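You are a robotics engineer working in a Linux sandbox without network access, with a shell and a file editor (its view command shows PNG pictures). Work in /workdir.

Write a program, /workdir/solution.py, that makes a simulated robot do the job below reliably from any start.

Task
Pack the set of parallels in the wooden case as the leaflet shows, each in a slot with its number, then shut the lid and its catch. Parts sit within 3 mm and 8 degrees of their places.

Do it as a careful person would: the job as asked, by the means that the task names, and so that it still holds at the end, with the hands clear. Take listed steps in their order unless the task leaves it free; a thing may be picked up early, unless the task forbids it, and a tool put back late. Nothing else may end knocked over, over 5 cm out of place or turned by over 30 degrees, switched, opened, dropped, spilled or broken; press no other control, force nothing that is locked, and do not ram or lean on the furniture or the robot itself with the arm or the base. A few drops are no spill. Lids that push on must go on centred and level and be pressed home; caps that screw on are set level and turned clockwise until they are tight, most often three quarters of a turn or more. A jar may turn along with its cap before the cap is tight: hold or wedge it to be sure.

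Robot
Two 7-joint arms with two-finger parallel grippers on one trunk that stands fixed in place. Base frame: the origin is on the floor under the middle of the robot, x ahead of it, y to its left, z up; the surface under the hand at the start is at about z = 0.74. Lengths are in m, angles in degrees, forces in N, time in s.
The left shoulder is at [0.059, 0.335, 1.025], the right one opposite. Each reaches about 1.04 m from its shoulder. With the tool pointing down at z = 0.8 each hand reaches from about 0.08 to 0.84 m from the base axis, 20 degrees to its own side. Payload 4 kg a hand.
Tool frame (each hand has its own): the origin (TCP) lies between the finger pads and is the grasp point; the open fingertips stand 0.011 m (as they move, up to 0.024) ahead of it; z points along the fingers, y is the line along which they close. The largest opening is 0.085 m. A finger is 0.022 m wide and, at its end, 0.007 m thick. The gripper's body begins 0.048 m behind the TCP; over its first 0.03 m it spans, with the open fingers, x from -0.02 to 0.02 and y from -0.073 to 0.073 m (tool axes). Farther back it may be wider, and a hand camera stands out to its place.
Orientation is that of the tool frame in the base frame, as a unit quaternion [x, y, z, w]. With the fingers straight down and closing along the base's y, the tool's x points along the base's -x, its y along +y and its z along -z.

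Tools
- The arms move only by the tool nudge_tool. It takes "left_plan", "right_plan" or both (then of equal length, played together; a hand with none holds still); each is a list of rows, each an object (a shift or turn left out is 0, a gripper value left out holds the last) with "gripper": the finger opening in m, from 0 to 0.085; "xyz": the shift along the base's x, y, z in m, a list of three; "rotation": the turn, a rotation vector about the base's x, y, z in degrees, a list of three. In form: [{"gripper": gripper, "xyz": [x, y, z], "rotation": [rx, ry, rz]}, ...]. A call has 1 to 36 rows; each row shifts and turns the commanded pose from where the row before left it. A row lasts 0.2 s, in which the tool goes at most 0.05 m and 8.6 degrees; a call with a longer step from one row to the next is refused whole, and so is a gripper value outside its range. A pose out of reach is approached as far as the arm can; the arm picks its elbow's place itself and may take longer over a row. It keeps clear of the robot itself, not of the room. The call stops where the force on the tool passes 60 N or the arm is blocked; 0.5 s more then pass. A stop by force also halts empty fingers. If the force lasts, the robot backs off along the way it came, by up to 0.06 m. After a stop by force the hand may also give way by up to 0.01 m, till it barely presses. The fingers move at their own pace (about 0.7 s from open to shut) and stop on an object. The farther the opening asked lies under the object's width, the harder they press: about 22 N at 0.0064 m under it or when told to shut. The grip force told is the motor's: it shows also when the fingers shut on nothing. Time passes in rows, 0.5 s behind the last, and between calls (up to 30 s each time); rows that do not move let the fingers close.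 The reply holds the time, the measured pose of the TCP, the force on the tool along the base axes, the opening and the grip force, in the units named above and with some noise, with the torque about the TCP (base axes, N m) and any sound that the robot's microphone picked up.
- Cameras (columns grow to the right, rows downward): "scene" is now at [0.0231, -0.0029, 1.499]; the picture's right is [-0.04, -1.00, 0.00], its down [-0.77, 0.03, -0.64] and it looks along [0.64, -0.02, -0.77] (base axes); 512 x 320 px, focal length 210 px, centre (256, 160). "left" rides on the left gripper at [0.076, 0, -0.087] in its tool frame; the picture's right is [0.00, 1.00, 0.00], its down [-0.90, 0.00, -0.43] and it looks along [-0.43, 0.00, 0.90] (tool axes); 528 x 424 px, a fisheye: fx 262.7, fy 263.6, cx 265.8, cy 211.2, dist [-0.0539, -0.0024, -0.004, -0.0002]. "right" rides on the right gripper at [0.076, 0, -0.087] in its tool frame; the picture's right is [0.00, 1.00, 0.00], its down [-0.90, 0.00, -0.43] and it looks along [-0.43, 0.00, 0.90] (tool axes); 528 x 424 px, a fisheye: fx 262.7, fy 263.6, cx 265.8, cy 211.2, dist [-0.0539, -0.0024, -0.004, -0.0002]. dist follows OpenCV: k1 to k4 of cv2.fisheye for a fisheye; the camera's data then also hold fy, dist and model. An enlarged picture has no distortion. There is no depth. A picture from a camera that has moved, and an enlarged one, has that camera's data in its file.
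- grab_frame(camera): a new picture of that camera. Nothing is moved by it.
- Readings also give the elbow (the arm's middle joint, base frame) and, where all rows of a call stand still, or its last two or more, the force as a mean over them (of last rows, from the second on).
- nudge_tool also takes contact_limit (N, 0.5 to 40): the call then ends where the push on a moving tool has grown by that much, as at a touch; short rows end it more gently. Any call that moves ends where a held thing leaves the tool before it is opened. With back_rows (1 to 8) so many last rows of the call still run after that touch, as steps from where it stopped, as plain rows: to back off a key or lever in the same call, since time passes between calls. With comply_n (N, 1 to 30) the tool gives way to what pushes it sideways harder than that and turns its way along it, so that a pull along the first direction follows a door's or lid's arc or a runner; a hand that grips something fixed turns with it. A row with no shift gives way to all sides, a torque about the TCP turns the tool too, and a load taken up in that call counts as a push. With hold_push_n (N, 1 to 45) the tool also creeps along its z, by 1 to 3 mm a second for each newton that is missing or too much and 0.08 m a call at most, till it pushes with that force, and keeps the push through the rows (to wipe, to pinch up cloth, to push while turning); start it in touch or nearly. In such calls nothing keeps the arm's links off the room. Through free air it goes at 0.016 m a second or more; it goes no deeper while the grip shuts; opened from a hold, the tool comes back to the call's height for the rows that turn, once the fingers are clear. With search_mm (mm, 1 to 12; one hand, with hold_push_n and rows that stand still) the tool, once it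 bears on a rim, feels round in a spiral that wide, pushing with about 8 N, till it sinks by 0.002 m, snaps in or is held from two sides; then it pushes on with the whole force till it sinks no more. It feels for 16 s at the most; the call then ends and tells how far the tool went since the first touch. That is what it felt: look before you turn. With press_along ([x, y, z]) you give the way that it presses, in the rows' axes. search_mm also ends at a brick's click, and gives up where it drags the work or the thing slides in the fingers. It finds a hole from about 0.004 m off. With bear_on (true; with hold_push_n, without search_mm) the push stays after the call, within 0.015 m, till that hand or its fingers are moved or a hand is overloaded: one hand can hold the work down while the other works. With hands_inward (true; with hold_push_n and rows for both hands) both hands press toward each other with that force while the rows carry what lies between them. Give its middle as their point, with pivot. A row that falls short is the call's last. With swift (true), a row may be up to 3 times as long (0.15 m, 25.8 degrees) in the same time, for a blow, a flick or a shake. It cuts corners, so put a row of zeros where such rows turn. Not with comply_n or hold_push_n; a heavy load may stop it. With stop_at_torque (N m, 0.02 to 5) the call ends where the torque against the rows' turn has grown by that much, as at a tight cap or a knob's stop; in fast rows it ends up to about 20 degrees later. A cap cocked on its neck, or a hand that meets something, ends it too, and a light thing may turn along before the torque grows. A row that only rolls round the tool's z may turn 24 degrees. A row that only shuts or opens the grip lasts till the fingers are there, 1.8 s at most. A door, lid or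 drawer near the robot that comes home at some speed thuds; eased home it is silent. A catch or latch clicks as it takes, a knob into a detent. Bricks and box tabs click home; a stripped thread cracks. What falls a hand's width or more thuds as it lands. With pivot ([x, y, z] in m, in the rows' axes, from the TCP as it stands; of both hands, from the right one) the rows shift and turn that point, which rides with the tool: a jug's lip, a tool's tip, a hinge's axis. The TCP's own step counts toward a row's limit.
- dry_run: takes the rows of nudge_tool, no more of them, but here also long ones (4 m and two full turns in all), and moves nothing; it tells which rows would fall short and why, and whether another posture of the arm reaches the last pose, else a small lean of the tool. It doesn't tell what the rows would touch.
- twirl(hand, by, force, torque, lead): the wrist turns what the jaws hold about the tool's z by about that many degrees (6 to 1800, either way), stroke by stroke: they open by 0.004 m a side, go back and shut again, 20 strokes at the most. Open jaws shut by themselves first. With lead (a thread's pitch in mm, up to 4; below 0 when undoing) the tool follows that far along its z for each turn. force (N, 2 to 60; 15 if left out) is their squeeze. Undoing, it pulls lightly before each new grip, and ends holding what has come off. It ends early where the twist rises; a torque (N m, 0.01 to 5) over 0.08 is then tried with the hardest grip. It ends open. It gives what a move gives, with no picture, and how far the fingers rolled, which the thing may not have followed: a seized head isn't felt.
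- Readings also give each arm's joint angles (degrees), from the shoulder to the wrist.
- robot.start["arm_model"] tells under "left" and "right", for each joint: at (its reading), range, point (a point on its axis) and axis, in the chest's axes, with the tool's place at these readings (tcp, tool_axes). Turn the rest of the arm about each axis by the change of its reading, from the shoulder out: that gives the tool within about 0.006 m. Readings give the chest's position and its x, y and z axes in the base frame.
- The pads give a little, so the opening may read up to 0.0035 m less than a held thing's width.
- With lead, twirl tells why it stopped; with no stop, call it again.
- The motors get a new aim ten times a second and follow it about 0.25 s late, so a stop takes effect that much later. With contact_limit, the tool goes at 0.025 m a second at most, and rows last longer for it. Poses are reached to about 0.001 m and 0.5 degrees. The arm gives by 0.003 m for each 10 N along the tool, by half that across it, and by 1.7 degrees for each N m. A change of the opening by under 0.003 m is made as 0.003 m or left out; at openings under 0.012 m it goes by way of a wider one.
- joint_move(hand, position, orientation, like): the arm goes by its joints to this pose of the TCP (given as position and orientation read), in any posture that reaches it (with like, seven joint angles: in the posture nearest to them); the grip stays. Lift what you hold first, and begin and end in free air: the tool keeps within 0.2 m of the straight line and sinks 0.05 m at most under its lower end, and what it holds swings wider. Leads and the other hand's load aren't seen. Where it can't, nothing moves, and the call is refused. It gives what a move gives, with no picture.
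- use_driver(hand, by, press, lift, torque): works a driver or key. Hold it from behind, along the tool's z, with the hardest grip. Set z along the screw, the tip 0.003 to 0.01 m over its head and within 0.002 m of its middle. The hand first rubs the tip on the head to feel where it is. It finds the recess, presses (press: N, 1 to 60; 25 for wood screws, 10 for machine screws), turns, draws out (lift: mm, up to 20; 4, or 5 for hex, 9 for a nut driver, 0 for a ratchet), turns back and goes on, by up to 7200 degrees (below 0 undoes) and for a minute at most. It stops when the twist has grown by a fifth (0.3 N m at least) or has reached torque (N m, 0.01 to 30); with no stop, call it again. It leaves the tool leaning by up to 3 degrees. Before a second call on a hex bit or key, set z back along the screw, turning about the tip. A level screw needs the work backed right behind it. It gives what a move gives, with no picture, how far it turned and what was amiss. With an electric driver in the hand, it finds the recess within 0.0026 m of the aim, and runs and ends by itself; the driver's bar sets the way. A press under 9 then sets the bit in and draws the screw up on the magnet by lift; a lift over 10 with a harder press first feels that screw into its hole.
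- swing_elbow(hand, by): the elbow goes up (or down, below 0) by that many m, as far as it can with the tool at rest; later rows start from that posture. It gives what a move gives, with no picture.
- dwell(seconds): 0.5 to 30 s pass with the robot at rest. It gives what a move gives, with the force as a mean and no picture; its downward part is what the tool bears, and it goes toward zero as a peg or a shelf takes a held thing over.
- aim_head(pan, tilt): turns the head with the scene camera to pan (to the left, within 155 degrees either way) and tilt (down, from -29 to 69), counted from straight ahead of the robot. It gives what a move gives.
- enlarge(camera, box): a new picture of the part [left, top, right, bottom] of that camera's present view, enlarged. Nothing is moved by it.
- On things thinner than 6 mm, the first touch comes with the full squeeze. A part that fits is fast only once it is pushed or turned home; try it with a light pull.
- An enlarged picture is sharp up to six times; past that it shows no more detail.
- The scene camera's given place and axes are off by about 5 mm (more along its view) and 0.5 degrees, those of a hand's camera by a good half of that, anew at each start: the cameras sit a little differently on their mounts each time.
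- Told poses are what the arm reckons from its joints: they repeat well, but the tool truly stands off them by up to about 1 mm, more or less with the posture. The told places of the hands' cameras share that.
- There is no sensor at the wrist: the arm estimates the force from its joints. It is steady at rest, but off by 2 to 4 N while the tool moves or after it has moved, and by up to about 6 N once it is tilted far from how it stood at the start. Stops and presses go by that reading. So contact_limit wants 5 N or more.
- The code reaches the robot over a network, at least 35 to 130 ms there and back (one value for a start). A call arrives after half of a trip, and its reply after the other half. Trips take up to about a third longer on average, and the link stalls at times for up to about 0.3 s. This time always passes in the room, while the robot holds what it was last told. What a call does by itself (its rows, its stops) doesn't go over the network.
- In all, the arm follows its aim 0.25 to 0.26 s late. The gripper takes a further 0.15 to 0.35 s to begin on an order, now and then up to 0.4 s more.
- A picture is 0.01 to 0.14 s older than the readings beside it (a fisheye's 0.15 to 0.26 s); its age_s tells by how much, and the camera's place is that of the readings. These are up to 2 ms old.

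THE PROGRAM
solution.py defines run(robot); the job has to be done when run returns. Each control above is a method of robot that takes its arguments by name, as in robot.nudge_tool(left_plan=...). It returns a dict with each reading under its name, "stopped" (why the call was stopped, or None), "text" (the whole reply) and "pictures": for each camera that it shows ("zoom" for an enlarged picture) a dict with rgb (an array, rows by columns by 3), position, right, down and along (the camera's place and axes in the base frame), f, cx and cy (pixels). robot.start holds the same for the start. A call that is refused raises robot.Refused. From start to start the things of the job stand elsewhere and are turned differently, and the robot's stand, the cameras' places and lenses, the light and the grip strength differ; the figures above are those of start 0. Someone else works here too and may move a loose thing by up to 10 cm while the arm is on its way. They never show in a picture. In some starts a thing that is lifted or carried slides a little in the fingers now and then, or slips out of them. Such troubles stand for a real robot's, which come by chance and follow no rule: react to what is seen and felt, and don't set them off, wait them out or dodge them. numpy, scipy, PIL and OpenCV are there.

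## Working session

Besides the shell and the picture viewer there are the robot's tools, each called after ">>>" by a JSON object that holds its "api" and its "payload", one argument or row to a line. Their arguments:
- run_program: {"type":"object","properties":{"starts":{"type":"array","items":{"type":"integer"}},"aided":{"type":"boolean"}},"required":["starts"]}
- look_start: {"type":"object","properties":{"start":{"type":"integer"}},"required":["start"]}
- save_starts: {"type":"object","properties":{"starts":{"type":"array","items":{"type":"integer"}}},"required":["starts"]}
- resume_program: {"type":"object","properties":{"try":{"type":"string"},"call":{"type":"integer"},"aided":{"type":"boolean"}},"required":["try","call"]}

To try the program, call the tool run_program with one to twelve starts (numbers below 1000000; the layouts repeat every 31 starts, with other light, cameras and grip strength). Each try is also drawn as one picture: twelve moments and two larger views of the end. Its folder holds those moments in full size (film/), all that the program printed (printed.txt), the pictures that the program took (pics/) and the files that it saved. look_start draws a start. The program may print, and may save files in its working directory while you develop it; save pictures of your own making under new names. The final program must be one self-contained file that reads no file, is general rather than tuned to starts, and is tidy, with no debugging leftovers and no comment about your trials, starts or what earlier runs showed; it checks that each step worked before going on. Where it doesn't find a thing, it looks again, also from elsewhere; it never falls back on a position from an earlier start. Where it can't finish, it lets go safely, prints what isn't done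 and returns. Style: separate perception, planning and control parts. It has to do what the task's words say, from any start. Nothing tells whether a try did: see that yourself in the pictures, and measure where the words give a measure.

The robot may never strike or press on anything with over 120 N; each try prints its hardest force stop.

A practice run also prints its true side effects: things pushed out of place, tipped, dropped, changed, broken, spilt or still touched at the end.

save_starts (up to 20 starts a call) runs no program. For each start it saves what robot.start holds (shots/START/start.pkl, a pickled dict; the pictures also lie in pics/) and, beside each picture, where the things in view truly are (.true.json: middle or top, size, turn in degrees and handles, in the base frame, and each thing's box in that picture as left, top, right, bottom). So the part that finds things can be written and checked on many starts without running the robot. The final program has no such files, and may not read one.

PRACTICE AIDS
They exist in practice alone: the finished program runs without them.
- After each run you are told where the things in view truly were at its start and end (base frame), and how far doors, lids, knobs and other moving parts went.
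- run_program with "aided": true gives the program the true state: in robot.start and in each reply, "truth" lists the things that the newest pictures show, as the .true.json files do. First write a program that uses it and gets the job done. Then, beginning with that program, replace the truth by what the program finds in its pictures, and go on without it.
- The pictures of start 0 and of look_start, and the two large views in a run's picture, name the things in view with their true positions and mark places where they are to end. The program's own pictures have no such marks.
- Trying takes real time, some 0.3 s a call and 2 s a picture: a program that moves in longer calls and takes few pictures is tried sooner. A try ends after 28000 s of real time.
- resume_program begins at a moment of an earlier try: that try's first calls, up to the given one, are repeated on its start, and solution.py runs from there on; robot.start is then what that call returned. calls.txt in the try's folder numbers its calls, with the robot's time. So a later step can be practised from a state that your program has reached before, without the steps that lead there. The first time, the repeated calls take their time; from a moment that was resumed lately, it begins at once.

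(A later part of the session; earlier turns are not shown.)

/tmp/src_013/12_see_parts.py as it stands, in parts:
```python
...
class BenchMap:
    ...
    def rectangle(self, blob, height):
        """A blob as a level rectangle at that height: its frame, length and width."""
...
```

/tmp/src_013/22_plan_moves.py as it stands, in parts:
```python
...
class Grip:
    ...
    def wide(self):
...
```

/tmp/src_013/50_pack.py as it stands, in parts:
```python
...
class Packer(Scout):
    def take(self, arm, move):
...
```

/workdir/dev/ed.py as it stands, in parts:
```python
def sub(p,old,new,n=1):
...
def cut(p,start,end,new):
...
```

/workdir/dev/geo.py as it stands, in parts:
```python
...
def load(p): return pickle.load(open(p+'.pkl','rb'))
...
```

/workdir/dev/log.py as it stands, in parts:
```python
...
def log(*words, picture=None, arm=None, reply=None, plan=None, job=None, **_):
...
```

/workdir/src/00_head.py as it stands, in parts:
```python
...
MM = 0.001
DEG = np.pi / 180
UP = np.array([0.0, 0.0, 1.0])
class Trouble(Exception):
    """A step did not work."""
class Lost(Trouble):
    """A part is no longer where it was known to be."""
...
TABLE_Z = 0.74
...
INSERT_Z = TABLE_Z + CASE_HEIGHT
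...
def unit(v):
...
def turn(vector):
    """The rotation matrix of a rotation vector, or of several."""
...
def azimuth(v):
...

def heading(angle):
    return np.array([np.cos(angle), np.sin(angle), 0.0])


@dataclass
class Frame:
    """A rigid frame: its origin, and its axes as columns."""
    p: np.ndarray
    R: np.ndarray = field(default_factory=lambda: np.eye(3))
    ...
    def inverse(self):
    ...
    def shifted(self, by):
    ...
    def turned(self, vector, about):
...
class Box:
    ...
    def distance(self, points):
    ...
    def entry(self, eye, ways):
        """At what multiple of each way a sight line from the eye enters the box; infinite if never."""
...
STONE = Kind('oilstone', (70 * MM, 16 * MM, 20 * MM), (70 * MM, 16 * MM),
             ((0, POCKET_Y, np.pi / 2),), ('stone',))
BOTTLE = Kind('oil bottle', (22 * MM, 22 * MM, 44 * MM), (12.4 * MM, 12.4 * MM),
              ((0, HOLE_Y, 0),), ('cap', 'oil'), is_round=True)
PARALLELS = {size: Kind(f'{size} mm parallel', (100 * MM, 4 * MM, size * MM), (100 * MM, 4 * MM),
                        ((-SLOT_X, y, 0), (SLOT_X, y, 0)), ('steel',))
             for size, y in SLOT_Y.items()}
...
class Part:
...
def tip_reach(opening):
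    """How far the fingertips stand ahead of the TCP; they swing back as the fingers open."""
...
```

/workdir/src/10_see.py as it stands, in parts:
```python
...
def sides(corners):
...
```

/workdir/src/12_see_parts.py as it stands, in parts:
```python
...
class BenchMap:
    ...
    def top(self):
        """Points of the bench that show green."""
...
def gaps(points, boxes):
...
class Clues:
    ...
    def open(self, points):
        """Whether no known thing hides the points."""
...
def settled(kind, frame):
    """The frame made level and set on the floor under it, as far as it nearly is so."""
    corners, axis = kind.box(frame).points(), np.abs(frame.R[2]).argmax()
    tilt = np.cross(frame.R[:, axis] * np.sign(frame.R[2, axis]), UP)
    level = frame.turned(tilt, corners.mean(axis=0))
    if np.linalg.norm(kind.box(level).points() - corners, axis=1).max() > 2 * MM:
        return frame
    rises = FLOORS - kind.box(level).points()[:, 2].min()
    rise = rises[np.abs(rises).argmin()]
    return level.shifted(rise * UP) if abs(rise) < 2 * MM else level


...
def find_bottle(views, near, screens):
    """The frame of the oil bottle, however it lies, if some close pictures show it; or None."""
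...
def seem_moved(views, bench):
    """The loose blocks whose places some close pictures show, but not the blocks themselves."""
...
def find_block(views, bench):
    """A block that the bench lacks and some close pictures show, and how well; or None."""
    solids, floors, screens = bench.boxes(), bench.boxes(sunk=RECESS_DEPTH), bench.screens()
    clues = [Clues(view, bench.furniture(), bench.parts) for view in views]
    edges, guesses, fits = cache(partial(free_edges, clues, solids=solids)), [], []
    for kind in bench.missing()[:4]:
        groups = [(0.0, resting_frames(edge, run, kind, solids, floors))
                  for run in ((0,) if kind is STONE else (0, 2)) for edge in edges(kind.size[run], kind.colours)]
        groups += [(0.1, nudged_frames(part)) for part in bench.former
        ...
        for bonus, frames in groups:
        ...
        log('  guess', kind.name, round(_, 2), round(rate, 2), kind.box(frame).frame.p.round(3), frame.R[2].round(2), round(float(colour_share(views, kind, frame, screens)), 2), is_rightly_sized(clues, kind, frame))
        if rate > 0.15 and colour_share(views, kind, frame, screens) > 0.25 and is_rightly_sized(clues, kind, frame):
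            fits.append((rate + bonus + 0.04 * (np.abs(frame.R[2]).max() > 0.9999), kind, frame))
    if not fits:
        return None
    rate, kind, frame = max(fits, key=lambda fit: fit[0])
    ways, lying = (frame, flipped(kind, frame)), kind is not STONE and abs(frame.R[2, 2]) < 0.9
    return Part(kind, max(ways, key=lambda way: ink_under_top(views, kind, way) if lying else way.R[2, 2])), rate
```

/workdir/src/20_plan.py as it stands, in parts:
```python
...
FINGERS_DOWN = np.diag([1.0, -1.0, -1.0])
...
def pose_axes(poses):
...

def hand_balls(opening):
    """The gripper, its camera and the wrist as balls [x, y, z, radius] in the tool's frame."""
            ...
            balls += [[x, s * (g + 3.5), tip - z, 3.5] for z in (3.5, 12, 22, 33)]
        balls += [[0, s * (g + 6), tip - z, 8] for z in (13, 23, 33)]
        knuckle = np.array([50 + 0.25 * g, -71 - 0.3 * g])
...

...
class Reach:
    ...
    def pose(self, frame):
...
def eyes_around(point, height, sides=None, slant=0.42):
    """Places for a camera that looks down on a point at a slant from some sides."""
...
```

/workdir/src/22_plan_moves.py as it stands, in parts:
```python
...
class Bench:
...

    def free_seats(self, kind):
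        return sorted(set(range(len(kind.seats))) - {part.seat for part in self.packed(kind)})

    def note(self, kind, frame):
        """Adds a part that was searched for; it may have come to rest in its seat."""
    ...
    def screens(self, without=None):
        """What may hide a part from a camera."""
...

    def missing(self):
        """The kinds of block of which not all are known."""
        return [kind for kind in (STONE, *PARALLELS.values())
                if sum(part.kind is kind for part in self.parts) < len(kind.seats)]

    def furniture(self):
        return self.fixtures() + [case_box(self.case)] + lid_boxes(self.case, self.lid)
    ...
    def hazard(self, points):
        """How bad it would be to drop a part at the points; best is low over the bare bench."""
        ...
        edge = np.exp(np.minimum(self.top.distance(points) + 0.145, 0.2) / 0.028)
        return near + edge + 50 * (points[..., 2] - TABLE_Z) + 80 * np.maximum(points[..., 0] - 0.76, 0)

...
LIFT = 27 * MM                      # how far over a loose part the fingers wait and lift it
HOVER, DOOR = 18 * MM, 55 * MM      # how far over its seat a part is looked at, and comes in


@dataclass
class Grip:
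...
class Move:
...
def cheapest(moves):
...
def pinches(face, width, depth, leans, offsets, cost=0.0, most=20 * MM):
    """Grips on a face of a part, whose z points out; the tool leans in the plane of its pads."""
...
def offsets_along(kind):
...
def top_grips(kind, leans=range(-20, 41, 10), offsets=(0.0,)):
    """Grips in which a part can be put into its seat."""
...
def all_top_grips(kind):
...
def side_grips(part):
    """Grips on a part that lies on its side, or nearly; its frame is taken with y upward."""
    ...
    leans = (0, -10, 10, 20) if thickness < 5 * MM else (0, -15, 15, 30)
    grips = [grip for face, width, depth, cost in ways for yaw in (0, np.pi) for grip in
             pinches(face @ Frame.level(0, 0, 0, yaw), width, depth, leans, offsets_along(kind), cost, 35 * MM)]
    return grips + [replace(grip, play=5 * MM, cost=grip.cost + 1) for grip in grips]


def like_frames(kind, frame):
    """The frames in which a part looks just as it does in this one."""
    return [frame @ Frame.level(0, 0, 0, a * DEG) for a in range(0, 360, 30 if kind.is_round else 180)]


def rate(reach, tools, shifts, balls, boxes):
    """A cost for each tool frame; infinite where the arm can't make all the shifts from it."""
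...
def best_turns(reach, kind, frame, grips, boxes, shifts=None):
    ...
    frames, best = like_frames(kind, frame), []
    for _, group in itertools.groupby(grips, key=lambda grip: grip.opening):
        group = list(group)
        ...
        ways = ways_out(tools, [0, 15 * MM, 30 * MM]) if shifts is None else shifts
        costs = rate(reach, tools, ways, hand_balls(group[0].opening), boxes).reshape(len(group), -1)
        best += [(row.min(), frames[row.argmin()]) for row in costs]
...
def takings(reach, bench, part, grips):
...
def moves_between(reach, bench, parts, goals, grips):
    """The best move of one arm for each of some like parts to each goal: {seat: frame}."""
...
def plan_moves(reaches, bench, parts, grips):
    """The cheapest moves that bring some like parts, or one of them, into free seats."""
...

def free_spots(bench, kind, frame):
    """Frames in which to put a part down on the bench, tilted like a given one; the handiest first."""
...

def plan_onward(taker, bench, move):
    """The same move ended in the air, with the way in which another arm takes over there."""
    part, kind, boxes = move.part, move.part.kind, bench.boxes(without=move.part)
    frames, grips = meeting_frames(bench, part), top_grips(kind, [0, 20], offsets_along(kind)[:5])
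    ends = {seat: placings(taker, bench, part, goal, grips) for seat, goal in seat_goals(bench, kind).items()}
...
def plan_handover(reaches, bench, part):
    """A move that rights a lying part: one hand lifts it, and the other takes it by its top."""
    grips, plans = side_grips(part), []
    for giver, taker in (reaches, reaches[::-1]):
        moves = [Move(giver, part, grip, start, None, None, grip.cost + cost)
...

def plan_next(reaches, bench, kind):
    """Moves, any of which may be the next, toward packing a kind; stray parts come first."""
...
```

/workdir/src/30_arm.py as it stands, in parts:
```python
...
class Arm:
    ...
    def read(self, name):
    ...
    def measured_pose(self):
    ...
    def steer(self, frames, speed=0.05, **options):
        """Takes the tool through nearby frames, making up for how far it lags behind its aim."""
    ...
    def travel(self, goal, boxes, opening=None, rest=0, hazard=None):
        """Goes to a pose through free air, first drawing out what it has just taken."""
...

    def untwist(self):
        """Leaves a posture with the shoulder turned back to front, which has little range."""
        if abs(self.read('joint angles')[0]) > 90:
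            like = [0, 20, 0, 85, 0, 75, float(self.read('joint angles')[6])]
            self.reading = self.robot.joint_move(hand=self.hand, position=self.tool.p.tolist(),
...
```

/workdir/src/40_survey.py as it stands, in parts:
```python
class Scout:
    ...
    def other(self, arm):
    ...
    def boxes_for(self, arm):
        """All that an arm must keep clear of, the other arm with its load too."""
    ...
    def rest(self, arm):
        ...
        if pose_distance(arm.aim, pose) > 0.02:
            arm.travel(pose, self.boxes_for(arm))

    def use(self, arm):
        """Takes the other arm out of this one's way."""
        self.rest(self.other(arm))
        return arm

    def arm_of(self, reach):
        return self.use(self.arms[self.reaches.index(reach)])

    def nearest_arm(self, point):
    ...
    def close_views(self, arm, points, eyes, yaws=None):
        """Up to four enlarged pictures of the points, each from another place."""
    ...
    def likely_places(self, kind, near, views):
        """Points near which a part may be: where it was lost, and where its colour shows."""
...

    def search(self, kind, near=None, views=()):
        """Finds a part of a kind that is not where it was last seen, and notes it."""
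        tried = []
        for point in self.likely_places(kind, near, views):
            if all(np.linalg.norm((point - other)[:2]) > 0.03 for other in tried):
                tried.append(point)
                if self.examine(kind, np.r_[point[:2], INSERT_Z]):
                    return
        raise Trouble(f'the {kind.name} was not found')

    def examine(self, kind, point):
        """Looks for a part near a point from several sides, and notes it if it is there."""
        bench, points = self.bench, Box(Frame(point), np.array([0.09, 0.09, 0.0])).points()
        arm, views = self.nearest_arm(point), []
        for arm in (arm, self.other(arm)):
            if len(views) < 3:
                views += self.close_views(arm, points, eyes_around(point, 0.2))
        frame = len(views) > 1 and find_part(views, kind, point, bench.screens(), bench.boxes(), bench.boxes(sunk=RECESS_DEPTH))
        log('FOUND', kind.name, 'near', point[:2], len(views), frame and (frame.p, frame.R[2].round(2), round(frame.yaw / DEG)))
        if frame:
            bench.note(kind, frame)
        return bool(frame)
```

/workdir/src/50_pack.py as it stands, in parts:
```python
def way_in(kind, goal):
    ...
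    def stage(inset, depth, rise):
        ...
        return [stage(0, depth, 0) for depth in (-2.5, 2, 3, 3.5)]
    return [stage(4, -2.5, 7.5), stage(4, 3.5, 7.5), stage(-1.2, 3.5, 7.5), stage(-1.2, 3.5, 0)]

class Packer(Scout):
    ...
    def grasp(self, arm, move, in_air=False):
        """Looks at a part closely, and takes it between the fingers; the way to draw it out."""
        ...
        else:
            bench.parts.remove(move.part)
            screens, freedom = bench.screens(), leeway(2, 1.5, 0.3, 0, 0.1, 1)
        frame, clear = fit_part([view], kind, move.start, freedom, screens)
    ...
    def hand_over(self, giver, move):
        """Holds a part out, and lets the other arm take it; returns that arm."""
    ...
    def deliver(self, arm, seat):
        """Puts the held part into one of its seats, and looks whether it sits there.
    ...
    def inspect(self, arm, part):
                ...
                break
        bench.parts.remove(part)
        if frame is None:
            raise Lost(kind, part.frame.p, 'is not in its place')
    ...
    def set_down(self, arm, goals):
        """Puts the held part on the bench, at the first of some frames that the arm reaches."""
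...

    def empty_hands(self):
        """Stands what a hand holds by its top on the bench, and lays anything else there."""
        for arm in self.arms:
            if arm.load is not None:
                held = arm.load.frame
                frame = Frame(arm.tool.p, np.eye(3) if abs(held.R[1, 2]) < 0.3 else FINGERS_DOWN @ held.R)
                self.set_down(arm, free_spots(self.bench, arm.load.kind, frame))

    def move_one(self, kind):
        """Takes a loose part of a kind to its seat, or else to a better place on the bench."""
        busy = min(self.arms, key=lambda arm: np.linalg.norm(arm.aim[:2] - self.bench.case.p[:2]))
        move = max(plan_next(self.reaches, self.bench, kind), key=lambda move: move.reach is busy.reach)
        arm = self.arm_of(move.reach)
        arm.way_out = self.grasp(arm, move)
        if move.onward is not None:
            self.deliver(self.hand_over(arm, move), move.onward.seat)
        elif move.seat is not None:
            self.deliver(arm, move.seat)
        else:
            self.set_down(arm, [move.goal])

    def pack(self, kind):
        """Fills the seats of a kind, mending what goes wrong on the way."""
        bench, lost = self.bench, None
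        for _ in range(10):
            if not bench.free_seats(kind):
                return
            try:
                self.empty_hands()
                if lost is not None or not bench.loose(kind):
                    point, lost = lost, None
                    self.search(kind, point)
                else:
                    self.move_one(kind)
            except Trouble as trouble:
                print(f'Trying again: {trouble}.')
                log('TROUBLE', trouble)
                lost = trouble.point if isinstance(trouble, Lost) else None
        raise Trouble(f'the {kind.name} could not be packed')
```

```bash
cd /workdir; cat dev/log.py; echo ------; cat dev/drops.py; echo ------; cat dev/cfg.py; echo -----; cat dev/build.sh; echo -----; cat dev/rec.sh; echo ----; cat dev/ed.py; echo ----; cat dev/mkresume.py
```

```text
import pickle, time
np.set_printoptions(precision=4, suppress=True, linewidth=200, legacy='1.25')
LOG = {'file': open('log.txt', 'w', buffering=1), 'n': -2, 'time': 0.0}


def show(frame):
    if frame is None: return None
    return np.r_[frame.p / MM, Rotation.from_matrix(frame.R).as_rotvec(degrees=True)].round(1).tolist()


def log(*words, picture=None, arm=None, reply=None, plan=None, job=None, **_):
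    if job is not None: LOG['job'] = job
    if plan is not None and LOG.get('plans'): words = ('plan', plan)
    if reply is not None:
        LOG['time'] = reply['time_s']
        heard = [l for l in reply['text'].split('\n') if 'heard' in l]
        stop = reply['stopped'] and 'changed by as much' not in reply['stopped']
        if stop or heard or 'out of reach' in reply['text']:
            words = ('!!', arm.hand, reply['stopped'], heard, 'out of reach' in reply['text'] and 'OUT OF REACH', arm.read('joint angles'))
    if picture is not None:
        LOG['n'] += 1
        meta = {k: v for k, v in picture.items() if k != 'rgb'}
        job = LOG.get('job'); b = job and job.bench
        state = b and dict(case=(b.case.p, b.case.R), top=(b.top.frame.p, b.top.half), racks=[(r.p, r.R) for r in b.racks], lid=b.lid, leaflets=[(l.frame.p, l.frame.R, l.half) for l in b.leaflets],
                           parts=[(p.kind.name, p.frame.p, p.frame.R, p.seat) for p in b.parts])
        load = arm.load and (arm.load.kind.name, arm.load.frame.p, arm.load.frame.R)
        if LOG['n'] > 0:
            pickle.dump((meta, arm.hand, (arm.tool.p, arm.tool.R), (arm.mount.p, arm.mount.R), arm.tint, arm.opening, state, load), open(f'v{LOG["n"]:03d}.pkl', 'wb'))
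    if words:
        print(f'{LOG["time"]:6.1f} v{LOG["n"]:03d}', *words, file=LOG['file'])
------


# ---- practice harness: lets parts fall at random moments of their carries ----
DROP = {'p': 0.5, 'rows': None, 'rng': None, 'probes': 0, 'kinds': None}


class Proxy:
    def __init__(self, robot):
        self._r, self.truth = robot, []
        self.start, self.Refused = robot.start, robot.Refused

    def __getattr__(self, name):
        def call(**k):
            r = getattr(self._r, name)(**k)
            if r.get('pictures') and r.get('truth'):
                self.truth = r['truth'] if isinstance(r['truth'], list) else r['truth']['things']
            return r
        return call


def truth_of(kind):
    ts = [t for t in LOG['robot'].truth if abs(sorted(t['size'])[1] - sorted(kind.size)[1]) < 0.0015 and abs(max(t['size']) - max(kind.size)) < 0.004]
    return [(t['centre'], t['yaw'], t['tilt']) for t in ts]


_log = log
def log(*words, probe=None, **k):
    if probe and DROP['probes'] > 0:
        DROP['probes'] -= 1
        job = LOG['job']; arm = min(job.arms, key=lambda a: a.aim[2])
        LOG['robot'].grab_frame(camera=arm.hand); LOG['n'] += 1
        words = ('  probe', probe, arm.read('grip_width'), [(round(t['size'][2] * 1000), t['tilt']) for t in LOG['robot'].truth if 'parallel' in t['name'] and case_box(job.bench.case).distance(np.array(t['centre'])) < 0.03])
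    if words and words[0] == 'FOUND':
        kind = next(k for k in (STONE, BOTTLE, *PARALLELS.values()) if k.name == words[1])
        words += ('TRUE', truth_of(kind))
    _log(*words, **k)


_carry = Packer.carry
def carry(self, arm, tool, rest=2):
    rng = DROP['rng']
    if arm.way_out.any() and DROP['armed'] and rng.random() < DROP['p']:
        DROP['share'] = -1 if rng.random() < 0.22 else rng.random()
    DROP['armed'] = False
    try:
        _carry(self, arm, tool, rest)
    finally:
        DROP['share'] = None
Packer.carry = carry

_grasp = Packer.grasp
def grasp(self, arm, move, in_air=False):
    DROP['armed'] = not move.part.astray or move.part.kind in (STONE, BOTTLE) and move.part.kind not in DROP['done']
    DROP['done'].append(move.part.kind)
    if move.part.astray: log('  astray', 'onward' if move.onward else 'seat' if move.seat is not None else 'relay', in_air, 'width', round(move.grip.width / MM, 1), 'play', move.grip.play, 'tool z', (move.start @ move.grip.tool).R[:, 2].round(2))
    return _grasp(self, arm, move, in_air)
Packer.grasp = grasp

_play = Arm.play
def play(self, poses, opening=None, **options):
    share = DROP.get('share')
    if share is None or self.load is None or (share >= 0 and len(poses) < 6):
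        return _play(self, poses, opening, **options)
    DROP['share'] = None
    k = 0 if share < 0 else int(share * (len(poses) - 3))
    poses = np.vstack([poses, poses[-1:], poses[-1:]])[:k + 4]
    if k > 28:
        _play(self, poses[:k - 28]); poses = poses[k - 28:]; k = 28
    part = np.vstack([self.aim, poses]); axes = Rotation.from_matrix(pose_axes(part))
    rows = [{'xyz': a.tolist(), 'rotation': b.tolist()} for a, b in zip(np.diff(part[:, :3], axis=0), (axes[1:] * axes[:-1].inv()).as_rotvec(degrees=True))]
    rows[k]['gripper'] = min(self.opening + 0.008, 0.085)
    self.reading = self.robot.nudge_tool(**{f'{self.hand}_plan': rows}); self.aim = part[-1]
    log(reply=self.reading, arm=self)
    kind, self.load, self.opening = self.load.kind, None, rows[k]['gripper']
    log('DROP', kind.name, round(share, 2), self.tool.p.round(3), 'case', LOG['job'].bench.case.local(self.tool.p).round(3))
    raise Lost(kind, self.tool.p, 'was let fall')
Arm.play = play


def run(robot):
    LOG['robot'] = robot = Proxy(robot)
    DROP.update(rng=np.random.default_rng(int(abs(robot.start['left_position'][0]) * 1e4) + SEED), done=[], armed=False, probes=PROBES)
    job = Job(robot)
    log(job=job)
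    globals()['print'] = lambda *a, **k: __import__('builtins').print(*a, **k) if 'file' in k else None
    job.survey()
    for name, step in [('tools', job.pack_tools)] + [(kind.name, partial(job.pack, kind)) for kind in PARALLELS.values()]:
        try:
            step()
        except (Trouble, robot.Refused) as trouble:
            log('FAILED', name, trouble)
            for arm in job.arms:
                if arm.load is not None: arm.release(0.06)
        if LOG['time'] > LIMIT: break
    job.stand_clear()
------

SEED, PROBES, LIMIT = 1, 15, 900
-----
#!/bin/bash
# build.sh [extra files...]: joins src/*.py (+ extras) into solution.py
cd /workdir; cat src/*.py "$@" > solution.py; python3 -m py_compile solution.py && wc -l solution.py
python3 dev/names.py
-----
#!/bin/bash
# rec.sh RUN [width]: the recovery lines of the logs
for d in /workdir/runs/$1*; do echo "== ${d##*/}"; grep "DROP\|FOUND\|TROUBLE\|FAILED\|astray\|!!\|PUSH\|STOPPED" $d/log.txt | grep -v "was let fall" | sed 's/ mm parallel//; s/array//g; s/  */ /g' | awk '$1>'${3:-125} | uniq -f2 | cut -c1-${2:-200}; done
----
def sub(p,old,new,n=1):
    p='/workdir/src/'+p; s=open(p).read(); assert s.count(old)>=1,(p,old); open(p,'w').write(s.replace(old,new,n))
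def cut(p,start,end,new):
    p='/workdir/src/'+p; s=open(p).read(); a=s.index(start); b=s.index(end,a) if end else len(s); open(p,'w').write(s[:a]+new+s[b:])
----
# mkresume.py RUN VIEW: writes dev/state.py (state at that view) and prints the call to resume at
exec(open('/workdir/dev/lib.py').read())
import base64,os
run,n=sys.argv[1],int(sys.argv[2]); s=int(run.split('start')[1])
start=pickle.load(open(f'/workdir/shots/{s%31}/start.pkl','rb'))
arms={}; bench=None
for k in range(n,0,-1):
    f=f'/workdir/runs/{run}/v{k:03d}.pkl'
    if not os.path.exists(f): continue
    meta,hand,tool,mount,tint,opening,state,load,*_=pickle.load(open(f,'rb'))
    arms.setdefault(hand,(mount,tint,load if k==n else None)); bench=bench or state
pics={h:{k:v for k,v in start['pictures'][h].items() if k!='rgb'} for h in ('left','right')}
S=dict(arms=arms,bench=bench,pics=pics,model=start['arm_model'],chest=(start['chest position'],start['chest axes']))
open('/workdir/dev/state.py','w').write(f'''
import base64
STATE = pickle.loads(base64.b64decode({base64.b64encode(pickle.dumps(S))!r}))
KINDS = {{k.name: k for k in (STONE, BOTTLE, *PARALLELS.values())}}
def resumed(robot):
    class P:
        start = {{**robot.start, 'arm_model': STATE['model'], 'chest position': STATE['chest'][0], 'chest axes': STATE['chest'][1],
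                 'pictures': {{h: {{**m, 'rgb': np.full((424, 528, 3), (60, 110, 80), np.uint8)}} for h, m in STATE['pics'].items()}}}}
        Refused = robot.Refused
        def __getattr__(self, name): return getattr(robot, name)
    proxy = P()
    if 'Proxy' in globals(): LOG['robot'] = proxy = Proxy(proxy)
    job = Job(proxy); log(job=job); d = STATE['bench']
    for arm in job.arms:
        mount, arm.tint, load = STATE['arms'][arm.hand]; arm.mount = Frame(*mount)
        arm.load = load and Part(KINDS[load[0]], Frame(*load[1:]))
    job.bench = Bench(Box(Frame(d['top'][0]), d['top'][1]), [Frame(*r) for r in d['racks']], [Box(Frame(p, R), h) for p, R, h in d['leaflets']], Frame(*d['case']), [Part(KINDS[k], Frame(p, R), s) for k, p, R, s in d['parts']], d['lid'])
    return job
''')
calls=[l.split() for l in open(f'/workdir/runs/{run}/calls.txt')]
print('resume',run,'call',int([c for c in calls if c[-1] in ('enlarge','grab_frame')][n-1][0])-1)
```

```bash
cd /workdir; cat dev/p1.py; echo ------; cat dev/scenes.py; echo -----; cat dev/pt.sh; echo ----; cat dev/sim.py; echo; echo ---; cat dev/lib.py
```

```text
exec(open('/workdir/dev/scenes.py').read().split("if __name__")[0])
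L=[]
def log(*a,**k):
    if a and a[0]=='  guess': L.append(a[1:])
part,parts=int(sys.argv[1]),int(sys.argv[2]); only=sys.argv[4:]
for i,(run,ns,kind,near,truth) in enumerate(scenes(sys.argv[3])):
    name=f'{run[9:]}:{ns[-1]}'
    if i%parts!=part or kind is BOTTLE or (only and name not in only): continue
    views=[vload(run,n)[0] for n in ns]; b=views[-1].bench; L.clear()
    first=next(v for v in (vload(run,n)[0] for n in range(10,20)) if v.bench and len(v.bench.parts)>10).bench
    b.former=[p for p in first.parts if all(np.linalg.norm(p.frame.p-q.frame.p)>0.003 for q in b.parts)]
    t=[t for t in truth if all(np.linalg.norm(p.box().frame.p-t[0])>0.003 for p in b.parts if p.kind is kind)]
    t=sorted(t,key=lambda t:np.linalg.norm((t[0]-near)[:2]))[:1]
    t0=time.time(); moved=seem_moved(views,b); out=[]
    for p in moved: b.parts.remove(p); b.former.append(p)
    while b.missing():
        f=find_block(views,b)
        if not f: break
        p,rate=f; b.parts.append(p); tilt=round(np.arccos(np.clip(p.frame.R[2,2],-1,1))/DEG); L.append('--')
        out.append(f'{p.kind.name[:2]} {rate:.2f} t{tilt}'+(f'/{t[0][2]} e{np.linalg.norm(p.box().frame.p-t[0][0])/MM:.1f}' if t and p.kind is kind else ''))
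    print(name,kind.name[:2]+('' if t else '?'),*['-'+p.kind.name[:2] for p in moved],'>',', '.join(out),f'{time.time()-t0:.0f}s',flush=True)
    if only: print(t,*L,sep='\n')
------
# scenes(): the searches of harness runs, with the truth of the searched kind
exec(open('/workdir/dev/lib.py').read())
import re,ast,time
def scenes(*runs):
    for pat in runs:
        for d in sorted(glob.glob(f'/workdir/runs/{pat}*')):
            run=d.split('/')[-1]
            for l in open(d+'/log.txt'):
                m=re.match(r'\s*([\d.]+) v(\d+) FOUND (.*) near \[\s*(\S+)\s+(\S+?)\s*\] (\d+) .* TRUE (.*)',l)
                if m and float(m[1])>121:
                    n,c=int(m[2]),int(m[6]); yield run,list(range(n-c+1,n+1)),KINDS[m[3]],np.array([float(m[4]),float(m[5]),INSERT_Z]),ast.literal_eval(m[7])
if __name__=='__main__' and sys.argv[0].endswith('scenes.py'):
    for run,ns,kind,near,truth in scenes(*sys.argv[1:]):
        b=vload(run,ns[-1])[0].bench
        t=[t for t in truth if all(np.linalg.norm(p.box().frame.p-t[0])>0.003 for p in b.parts if p.kind is kind)]
        t=sorted(t,key=lambda t:np.linalg.norm((t[0]-near)[:2]))[:1]
        print(run[4:],ns[-1],kind.name[:6],t and (round(np.linalg.norm((t[0][0]-near)[:2])*1000),t[0][0][2],t[0][2]),end=' | ')
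-----
#!/bin/bash
export OMP_NUM_THREADS=1
python3 /tmp/p1.py 0 2 "$@" > /tmp/o1 2>&1 & python3 /tmp/p1.py 1 2 "$@" > /tmp/o2 2>&1; wait
if [ $# -gt 1 ]; then cat /tmp/o1 /tmp/o2 | sed 's/array//g; s/np.float64//g; s/np.True_/T/; s/np.False_/F/; s/ mm parallel//; s/[(),]//g; s/  */ /g'; else cat /tmp/o1 /tmp/o2 | sort -V | paste - - -; fi
----
# offline planning on the known layouts
exec(open('/workdir/dev/lib.py').read())
sys.path.insert(0,'/workdir/dev'); from layouts import layout
import time
REACHES=[Reach([0.059,0.335,1.025]),Reach([0.059,-0.335,1.025])]
def bench_of(s):
    cx,cy,yaw,x0,yl,_=layout(s)
    case=Frame.level(cx,cy,INSERT_Z,yaw*DEG)@Frame(np.array([0,0.003,0]))
    top=Box.spanning(Frame(np.zeros(3)),[x0-0.09,yl-0.70,0],[x0+0.51,yl+0.26,2])
    racks=[Frame.level(x0+0.112,y,TABLE_Z+0.015) for y in (yl,yl-0.54)]
    b=Bench(top,racks,[leaflet_box([x0+0.295,yl-0.085],[0,yl+0.26])],case)
    for y,order in ((yl,(26,18,38,22,34,46,30,42)),(yl-0.54,(22,30,18,42,26,38,46,34))):
        for k,size in enumerate(order): b.parts.append(Part(PARALLELS[size],Frame.level(x0+0.032*k,y,RACK_FLOOR_Z+size*MM,np.pi/2)))
    return b

---
import sys,json,glob,pickle,cv2,numpy as np
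np.set_printoptions(precision=4,suppress=True,linewidth=200)
for f in sorted(glob.glob('/workdir/src/*.py')): exec(compile(open(f).read(),f,'exec'))
def pic(path):
    path=path[:-4] if path.endswith('.png') else path
    d=json.load(open(path+'.json')); d={k:(np.array(v) if isinstance(v,list) else v) for k,v in d.items()}
    d['rgb']=cv2.imread(path+'.png')[:,:,::-1].copy(); return d
def draw_box(im,view,box,col=(0,0,255),s=1):
    c=np.array(list(itertools.product(*[(-h,h) for h in box.half])))
    for i in range(8):
        for j in range(i):
            if (c[i]!=c[j]).sum()==1:
                u=(view.project(box.frame(np.linspace(c[i],c[j],12)))+0.5)*s-0.5
                cv2.polylines(im,[(u*16).astype(np.int32)],False,col,1,cv2.LINE_AA,4)
def bgr(view,s=1): return cv2.resize(view.rgb[:,:,::-1].copy(),None,fx=s,fy=s,interpolation=cv2.INTER_CUBIC)
def log(*a,**k):
    if 'fit' in k: globals()['DEBUG']=k['fit']
def show(frame):
    return None if frame is None else np.r_[frame.p / MM, Rotation.from_matrix(frame.R).as_rotvec(degrees=True)].round(2).tolist()
def pngs(run): return [f for f in sorted(glob.glob(f'/workdir/runs/{run}/pics/*.png'),key=lambda f:int(f.split('/')[-1].split('_')[0])) if not f.split('/')[-1].startswith('000')]
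def vload(run,n):
    """view number n of a run as the program had it: (view, tool)"""
    meta,hand,tool,mount,tint,*more=pickle.load(open(f'/workdir/runs/{run}/v{n:03d}.pkl','rb')); tool=Frame(*tool)
    axes=np.array([meta['right'],meta['down'],meta['along']]).T@CAMERA_AXES.T
    p={**meta,'rgb':cv2.imread(pngs(run)[n-1])[:,:,::-1].copy(),'position':tool.p+axes@CAMERA_PLACE}
    v=View(p,Frame(*mount),tint,finger_boxes(tool,more[0] if more else 0.085)); v.bench=v.load=None
    if more and more[1]:
        d=more[1]; racks=[Frame(*r) for r in d['racks']]
        v.bench=Bench(Box(Frame(d['top'][0]),d['top'][1]),racks,[Box(Frame(p,R),h) for p,R,h in d.get('leaflets',[])],Frame(*d['case']),[Part(KINDS[k],Frame(p,R),s) for k,p,R,s in d['parts']],d['lid'])
    if more and more[2]: v.load=Part(KINDS[more[2][0]],Frame(*more[2][1:]))
    return v,tool
KINDS={k.name:k for k in (STONE,BOTTLE,*PARALLELS.values())}
def draw_fit(im,view,s=1,k=0):
    outlines,frame,sup=DEBUG; o=outlines[k]; sup=sup[sum(len(x) for x in outlines[:k]):]
    for p,v in zip(view.project(frame(o[:,0])),sup): cv2.circle(im,tuple((((p+.5)*s-.5)*16).astype(int)),24,(0,int(255*min(1,v*2)),int(255*max(0,1-v*2))),-1,cv2.LINE_AA,4)
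```

```bash
cd /workdir; cp -r src old_src_020; cat > /tmp/e1.py <<'EOF'
exec(open('/workdir/dev/ed.py').read())
# --- head
sub('00_head.py', '''def heading(angle):
    return np.array([np.cos(angle), np.sin(angle), 0.0])
''', '''def heading(angle):
    return np.array([np.cos(angle), np.sin(angle), 0.0])


def upturn(way):
    """The least turn, as a rotation vector, that makes a direction point up."""
    return np.cross(way, UP) / np.sinc(np.arccos(np.clip(way[2], -1, 1)) / np.pi)
''')
# --- perception
sub('12_see_parts.py', '''    tilt = np.cross(frame.R[:, axis] * np.sign(frame.R[2, axis]), UP)
    level = frame.turned(tilt, corners.mean(axis=0))
''', '''    level = frame.turned(upturn(frame.R[:, axis] * np.sign(frame.R[2, axis])), corners.mean(axis=0))
''')
sub('12_see_parts.py', "if rate > 0.15 and", "if rate > 0.2 and")
sub('12_see_parts.py', '"""A block that the bench lacks and some close pictures show, and how well; or None."""', '"""A block that the bench lacks and some close pictures show, or None."""')
sub('12_see_parts.py', "    rate, kind, frame = max(fits, key=lambda fit: fit[0])\n", "    rate, kind, frame = max(fits, key=lambda fit: fit[0])\n    log(rate=rate)\n")
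sub('12_see_parts.py', "way.R[2, 2])), rate", "way.R[2, 2]))")
# --- closing sweep
cut('20_plan.py', 'def hand_balls(opening):', "        balls += [[0, s * (g + 6)", '''def hand_balls(opening, width=np.inf):
    """The gripper, its camera and the wrist as balls [x, y, z, radius] in the tool's frame.

    With a width, the pads are also taken as they stand when shut on something that wide.
    """
    g, tip = opening / 2 / MM, tip_reach(opening) / MM
    balls = []
    for s in (-1, 1):
        for x, y in itertools.product((-7.5, 0, 7.5), {g, min(g, width / 2 / MM)}):
            balls += [[x, s * (y + 3.5), tip - z, 3.5] for z in (3.5, 12, 22, 33)]
''')
p='22_plan_moves.py'
sub(p, '''    for _, group in itertools.groupby(grips, key=lambda grip: grip.opening):''', '''    for spans, group in itertools.groupby(grips, key=lambda grip: (grip.opening, grip.width)):''')
sub(p, "hand_balls(group[0].opening), boxes)", "hand_balls(*spans), boxes)")
# --- bench
sub(p, '''    def free_seats(self, kind):''', '''    def count(self, kind):
        return sum(part.kind is kind for part in self.parts)

    def missing(self):
        """The kinds of block of which not all are known."""
        return [kind for kind in (STONE, *PARALLELS.values()) if self.count(kind) < len(kind.seats)]

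    def free_seats(self, kind):''')
cut(p, '''    def missing(self):
        """The kinds of block of which not all are known."""
        return [kind for kind in (STONE, *PARALLELS.values())
''', '    def furniture', '')
sub(p, '''    def note(self, kind, frame):''', '''    def take(self, part):
        """Strikes a part off; its place stays as a hint for searches."""
        self.parts.remove(part)
        self.former.append(part)

    def with_part_at(self, part, frame):
        return replace(self, parts=[p for p in self.parts if p is not part] + [Part(part.kind, frame)])

    def note(self, kind, frame):''')
sub(p, "80 * np.maximum(points[..., 0] - 0.76, 0)", "150 * np.maximum(points[..., 0] - 0.72, 0)")
# --- grips on the end
sub(p, '''    grips = [grip for face, width, depth, cost in ways for yaw in (0, np.pi) for grip in
             pinches(face @ Frame.level(0, 0, 0, yaw), width, depth, leans, offsets_along(kind), cost, 35 * MM)]
    return grips + [replace(grip, play=5 * MM, cost=grip.cost + 1) for grip in grips]
''', '''    grips = [grip for face, width, depth, cost in ways for yaw in (0, np.pi) for grip in
             pinches(face @ Frame.level(0, 0, 0, yaw), width, depth, leans, offsets_along(kind), cost, 35 * MM)]
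    return grips + [replace(grip, play=5 * MM, cost=grip.cost + 1) for grip in grips]


def end_grips(kind):
    """Grips by its faces on a block whose end points up."""
    end = Frame(np.array([kind.size[0], 0, -kind.height]) / 2, turn([0.0, np.pi / 2, 0.0]))
    return [grip for yaw in (0, np.pi) for grip in
            pinches(end @ Frame.level(0, 0, 0, yaw), kind.size[1], 25 * MM, range(-30, 31, 15), [0.0], 1.0)]
''')
cut(p, 'def free_spots(', 'def plan_onward(', '''def on_bench(kind, frame):
    """The frame raised or lowered till the part touches the bench."""
    return frame.shifted((TABLE_Z - kind.box(frame).points()[:, 2].min()) * UP)


def on_its_side(kind, frame):
    """The frame in which a part lies on the bench, if it turns as little as need be."""
    frame = max(like_frames(kind, frame), key=lambda like: like.R[2, 1])
    return on_bench(kind, frame.turned(upturn(frame.R[:, 1]), kind.box(frame).frame.p))


def free_spots(bench, kind, frame):
    """Frames in which to put a part down on the bench, tilted like a given one; the handiest first."""
    rest = on_bench(kind, frame).shifted(-kind.box(frame).frame.p * [1, 1, 0])
    spots = [Frame.level(x, y, 0.0, yaw * DEG) @ rest for x in np.arange(0.42, 0.8, 0.04)
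             for y in np.arange(-0.48, 0.49, 0.04) for yaw in (0, 90, 180, 270)]
    points = np.array([kind.box(spot).points(25 * MM) for spot in spots])
    room = np.minimum(gaps(points, bench.boxes()[1:]), -bench.top.distance(points) - 30 * MM).min(axis=1)
    costs = [np.linalg.norm(spot.p - frame.p) + 2 * abs(spot.p[0] - 0.55) for spot in spots]
    return [spots[k] for k in np.argsort(costs + np.exp(-room / (25 * MM))) if room[k] > 25 * MM][:24]


def plan_relay(reaches, bench, part):
    """A move to a free place on the bench, for a part that can't go straight into the case."""
    grips = all_top_grips(part.kind)
    able = [reach for reach in reaches if np.isfinite(min(cost for cost, _ in takings(reach, bench, part, grips)))]
    for goal in free_spots(bench, part.kind, Frame(part.frame.p)) if able else []:
        later = bench.with_part_at(part, goal)
        if plan_moves(reaches, later, later.parts[-1:], top_grips(part.kind)):
            move = cheapest(m for reach in able for m in moves_between(reach, bench, [part], {None: goal}, grips))
            if move is not None:
                return move
    return None


def meeting_frames(bench, move):
    """Frames in the air for a held part, in which that hand and one on its top lean apart."""
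    places = np.array(list(itertools.product((0.44, 0.52, 0.6), (-0.2, -0.1, 0, 0.1, 0.2),
                                             TABLE_Z + np.array([0.1, 0.15, 0.22, 0.3, 0.38]))))
    places = places[gaps(places, bench.boxes(without=move.part)) > 75 * MM]
    wrist = -move.grip.tool.R[:, 2]
    tilted = Frame(np.zeros(3), turn(upturn(unit(wrist + UP))))
    yaw = np.sign(move.reach.shoulder[1]) * np.pi / 2 - azimuth(tilted.R @ wrist)
    return [Frame.level(*place, yaw + more * DEG) @ tilted for place in places for more in range(-60, 61, 30)]


''')
sub(p, "meeting_frames(bench, part), top_grips", "meeting_frames(bench, move), top_grips")
sub(p, "    grips, plans = side_grips(part), []\n", "    grips, plans = side_grips(part) + (end_grips(part.kind) if abs(part.frame.R[2, 0]) > 0.4 and not part.kind.is_round else []), []\n")
cut(p, 'def plan_next(', None, '''def plan_rescue(reaches, bench, part):
    """A move, if there is any, that brings a part nearer to being packed, however it lies."""
    if part.frame.R[2, 2] < np.cos(55 * DEG):
        return plan_handover(reaches, bench, part)
    return (cheapest(plan_moves(reaches, bench, [part], all_top_grips(part.kind)))
            or plan_relay(reaches, bench, part) or plan_handover(reaches, bench, part))


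def fingertips_at(point, way):
    """Frames of the shut fingers, square to a way, with the lowest spot of their tips at a point."""
    yaws = azimuth(way) + np.arange(0, 360, 45) * DEG
    leans = [np.zeros(2)] + [lean * DEG * heading(yaw)[:2] for lean in (20, 40, 55) for yaw in yaws]
    return [Frame(point - axes @ np.r_[-np.tanh(10 * axes[2, :2]) * [11 * MM, 7 * MM], tip_reach(0.0)], axes)
            for axes in pose_axes([np.r_[point, yaw, lean] for yaw in yaws[::2] for lean in leans])]


def nudges(reaches, bench, part, shift):
    """Moves that shift a part with the shut fingers: pressed on top of it, or from behind."""
    box, way = part.box(), unit(shift)
    points, middle = box.points(5 * MM), box.frame.p
    rear = points[(points - middle) @ way < ((points - middle) @ way).min() + 10 * MM, 2]
    behind = middle - (np.abs((points - middle) @ way).max() + NUDGE_GAP) * way
    slant = 1 - np.abs(way @ part.frame.R).max()
    touches = [(np.r_[behind[:2], z], NUDGE_GAP, 5 * slant) for z in (rear.min() + 1.5 * MM, rear.max() - 8 * MM)]
    if abs(part.frame.R[2, 1]) > 0.8 and not part.kind.is_round:
        for ahead in (0, 0.25 * np.ptp(points @ way)):
            eye = middle + ahead * way + UP
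            touches.append((eye - box.entry(eye, -UP) * UP, 0.0, 5 * (1 - abs(part.frame.R[2, 1]))))
    for reach, (point, gap, cost) in itertools.product(reaches, touches):
        if np.isfinite(point).all():
            tools, path = fingertips_at(point, way), np.linspace(0, 1, 7)[:, None] * (shift + gap * way)
            costs = rate(reach, tools, np.vstack([path, path[::6] + LIFT * UP]), hand_balls(0.0),
                         bench.boxes(without=part)) + [1 + tool.R[2, 2] for tool in tools]
            grip = Grip(part.frame.inverse() @ tools[costs.argmin()], 0.0, play=gap)
            yield Move(reach, part, grip, part.frame, part.frame.shifted(path[-1]), None, cost + costs.min())


def plan_nudge(reaches, bench, part):
    """The shortest shove after which a hand can take a part; else one to a freer place; or None."""
    boxes, points = bench.boxes(without=part), part.box().points(10 * MM)
    lane = min(bench.parts, key=lambda other: (other is part, other.box().distance(points).min())).frame.yaw
    yaws = np.r_[part.frame.yaw + np.arange(0, 360, 30) * DEG, lane, lane + np.pi]
    least = [min(box.distance(points).min(), 0) - 1.5 * MM for box in boxes]
    others = []
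    for length in (0.03, 0.05, 0.08, 0.13, 0.2):
        moves = []
        for shift in (length * heading(yaw) for yaw in yaws):
            swept = points + np.linspace(0, 1, 20)[:, None, None] * shift
            if (all(box.distance(swept).min() > depth for box, depth in zip(boxes, least))
                    and bench.top.distance(swept[-1]).max() < max(bench.top.distance(points).max(), -0.06)):
                moves.append(cheapest(nudges(reaches, bench, part, shift)))
        for move in sorted(filter(None, moves), key=lambda move: move.cost):
            frame = part.frame.shifted(0.8 * length * unit(move.goal.p - move.start.p))
            middle = part.kind.box(frame).frame.p
            if gaps(np.r_[middle[:2], TABLE_Z + 5 * MM], bench.furniture()) > 0:
                frame = on_its_side(part.kind, frame)
            later = bench.with_part_at(part, frame)
            if plan_rescue(reaches, later, later.parts[-1]):
                return move
            others.append(replace(move, cost=bench.hazard(middle)))
    return cheapest(move for move in others if move.cost < bench.hazard(part.box().frame.p))


def plan_next(reaches, bench, kind):
    """Moves, any of which may be the next, toward packing a kind; stray parts come first."""
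    loose = bench.loose(kind)
    for parts in [[part] for part in loose if part.astray] + [[part for part in loose if not part.astray]]:
        upright = [part for part in parts if part.frame.R[2, 2] > np.cos(55 * DEG)]
        moves = (upright and plan_moves(reaches, bench, upright, top_grips(kind))
                 or list(filter(None, (plan_rescue(reaches, bench, part) for part in parts))))
        if moves:
            return moves
    move = cheapest(filter(None, (plan_nudge(reaches, bench, part) for part in loose)))
    if move is None:
        raise Trouble(f'the {kind.name} is out of reach')
    return [move]


''')
sub(p, "HOVER, DOOR = 18 * MM, 55 * MM      # how far over its seat a part is looked at, and comes in\n", "HOVER, DOOR = 18 * MM, 55 * MM      # how far over its seat a part is looked at, and comes in\nNUDGE_GAP = 17 * MM                 # how far behind a part the fingertips come down to push it\n")

# --- arm
sub('30_arm.py', '''    def untwist(self):
        """Leaves a posture with the shoulder turned back to front, which has little range."""
        if abs(self.read('joint angles')[0]) > 90:
''', '''    def is_twisted(self):
        """Whether the shoulder or the wrist is turned back to front, which leaves little range."""
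        angles = self.read('joint angles')
        return abs(angles[0]) > 90 or abs(angles[4]) > 150 or angles[5] < 0

    def untwist(self):
        if self.is_twisted() and self.load is None:
''')
p='40_survey.py'
sub(p, '''            arm.travel(pose, self.boxes_for(arm))

    def use(self, arm):
        """Takes the other arm out of this one's way."""
        self.rest(self.other(arm))
        return arm
''', '''            arm.travel(pose, self.boxes_for(arm))
        arm.untwist()

    def use(self, arm):
        """Takes the other arm out of this one's way."""
        self.rest(self.other(arm))
        if arm.is_twisted() and arm.load is None:
            self.rest(arm)
        return arm
''')
cut(p, '    def search(self, kind', None, '''    def search(self, kind, near=None, views=()):
        """Finds a part of a kind that is not where it was last seen, and notes it."""
        known, tried = self.bench.count(kind), []
        for point in self.likely_places(kind, near, views):
            if all(np.linalg.norm((point - other)[:2]) > 0.03 for other in tried):
                tried.append(point)
                leads = [part.box().frame.p for part in self.examine(kind, point)]
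                for lead in [lead for lead in leads if np.linalg.norm((lead - point)[:2]) > 0.045][:1]:
                    self.examine(kind, lead)
                if self.bench.count(kind) > known:
                    return
        raise Trouble(f'the {kind.name} was not found')

    def views_around(self, point):
        """Enlarged pictures of a place on the bench from several sides."""
        point, arm, views = np.r_[point[:2], INSERT_Z], self.nearest_arm(point), []
        for arm in (arm, self.other(arm)):
            if len(views) < 3:
                views += self.close_views(arm, point + rectangle(0.09, 0.09), eyes_around(point, 0.2))
        return views

    def examine(self, kind, point):
        """Notes the parts that have turned up or moved near a point, and returns them."""
        bench, views = self.bench, self.views_around(point)
        if len(views) < 2:
            return []
        moved = seem_moved(views, bench)
        strays = [part for part in bench.loose() if part.astray and part not in moved
                  and part.kind is kind and np.linalg.norm((part.box().frame.p - point)[:2]) < 10 * MM]
        for part in moved + strays:
            bench.take(part)
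        count = len(bench.parts)
        bottle = find_bottle(views, point, bench.screens()) if kind is BOTTLE else None
        if bottle is not None:
            bench.note(BOTTLE, bottle)
        for part in iter(partial(find_block, views, bench), None):
            bench.note(part.kind, part.frame)
        found = bench.parts[count:]
        bench.parts += [part for part in moved if part.kind in bench.missing() and not any(
            new.kind is part.kind and new.box().distance(part.frame.p) < 0.03 for new in found)]
        log('FOUND', kind.name, 'near', point[:2], len(views), 'moved', [p.kind.name[:2] for p in moved], found=found)
        return sorted(found + moved, key=lambda part: part.kind is not kind)


''')
p='50_pack.py'
sub(p, '''    return [stage(4, -2.5, 7.5), stage(4, 3.5, 7.5), stage(-1.2, 3.5, 7.5), stage(-1.2, 3.5, 0)]''',
'''    depth, push = (5, 2.2) if kind is STONE else (3.5, 1.2)
    return [stage(4, -2.5, 4 + depth), stage(4, depth, 4 + depth), stage(-push, depth, 4 + depth),
            stage(-1.2, 3.5, 0)]''')
sub(p, "            bench.parts.remove(move.part)\n", "            bench.take(move.part)\n")
sub(p, "        bench.parts.remove(part)\n", "        bench.take(part)\n")
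cut(p, '    def empty_hands(', '    def pack(self', '''    def empty_hands(self):
        """Stands what a hand holds on the bench, or else lays it there."""
        for arm in self.arms:
            if arm.load is not None:
                kind, held = arm.load.kind, arm.load.frame
                hanging = Frame(arm.tool.p, FINGERS_DOWN @ held.R)
                laid = [spot.shifted(5 * MM * UP) for frame in (on_its_side(kind, hanging), hanging)
                        for spot in free_spots(self.bench, kind, frame)]
                self.set_down(arm, free_spots(self.bench, kind, Frame(arm.tool.p)) + laid)

    def nudge(self, arm, move):
        """Shoves a part that no hand can take; it has to be looked for afterwards."""
        tool, shift = move.start @ move.grip.tool, move.goal.p - move.start.p
        arm.travel(arm.reach.pose(tool.shifted(LIFT * UP)), self.bench.boxes(), 0.0, rest=1)
        self.bench.take(move.part)
        if move.grip.play == 0:
            arm.steer([tool.shifted(-3 * MM * UP)], contact_limit=5)
            arm.shift(shift, 0.03, hold_push_n=8, press_along=(-UP).tolist())
            arm.aim = arm.measured_pose()
        elif arm.steer([tool], rest=1, contact_limit=6):
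            arm.shift(shift, 0.03, contact_limit=8)
        log('PUSH', 'drag' if move.grip.play == 0 else 'behind', (shift / MM).round(), 'tool z', tool.R[:, 2].round(2), 'went', ((arm.tool.p - tool.p) / MM).round(), arm.read('wrist_force'))
        arm.shift(LIFT * UP)
        raise Lost(move.part.kind, move.part.box().frame.p + (arm.tool.p - tool.p), 'had to be pushed')

    def move_one(self, kind):
        """Takes a loose part of a kind to its seat, or else to a better place on the bench."""
        busy = min(self.arms, key=lambda arm: np.linalg.norm(arm.aim[:2] - self.bench.case.p[:2]))
        move = max(plan_next(self.reaches, self.bench, kind), key=lambda move: move.reach is busy.reach)
        arm = self.arm_of(move.reach)
        if move.grip.width == 0:
            return self.nudge(arm, move)
        arm.way_out = self.grasp(arm, move)
        if move.onward is not None:
            self.deliver(self.hand_over(arm, move), move.onward.seat)
        elif move.seat is not None:
            self.deliver(arm, move.seat)
        else:
            self.set_down(arm, [move.goal])

''')
EOF
python3 /tmp/e1.py && dev/build.sh dev/log.py
```

```text
2522 solution.py
ATTR? arm shape 1079
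```

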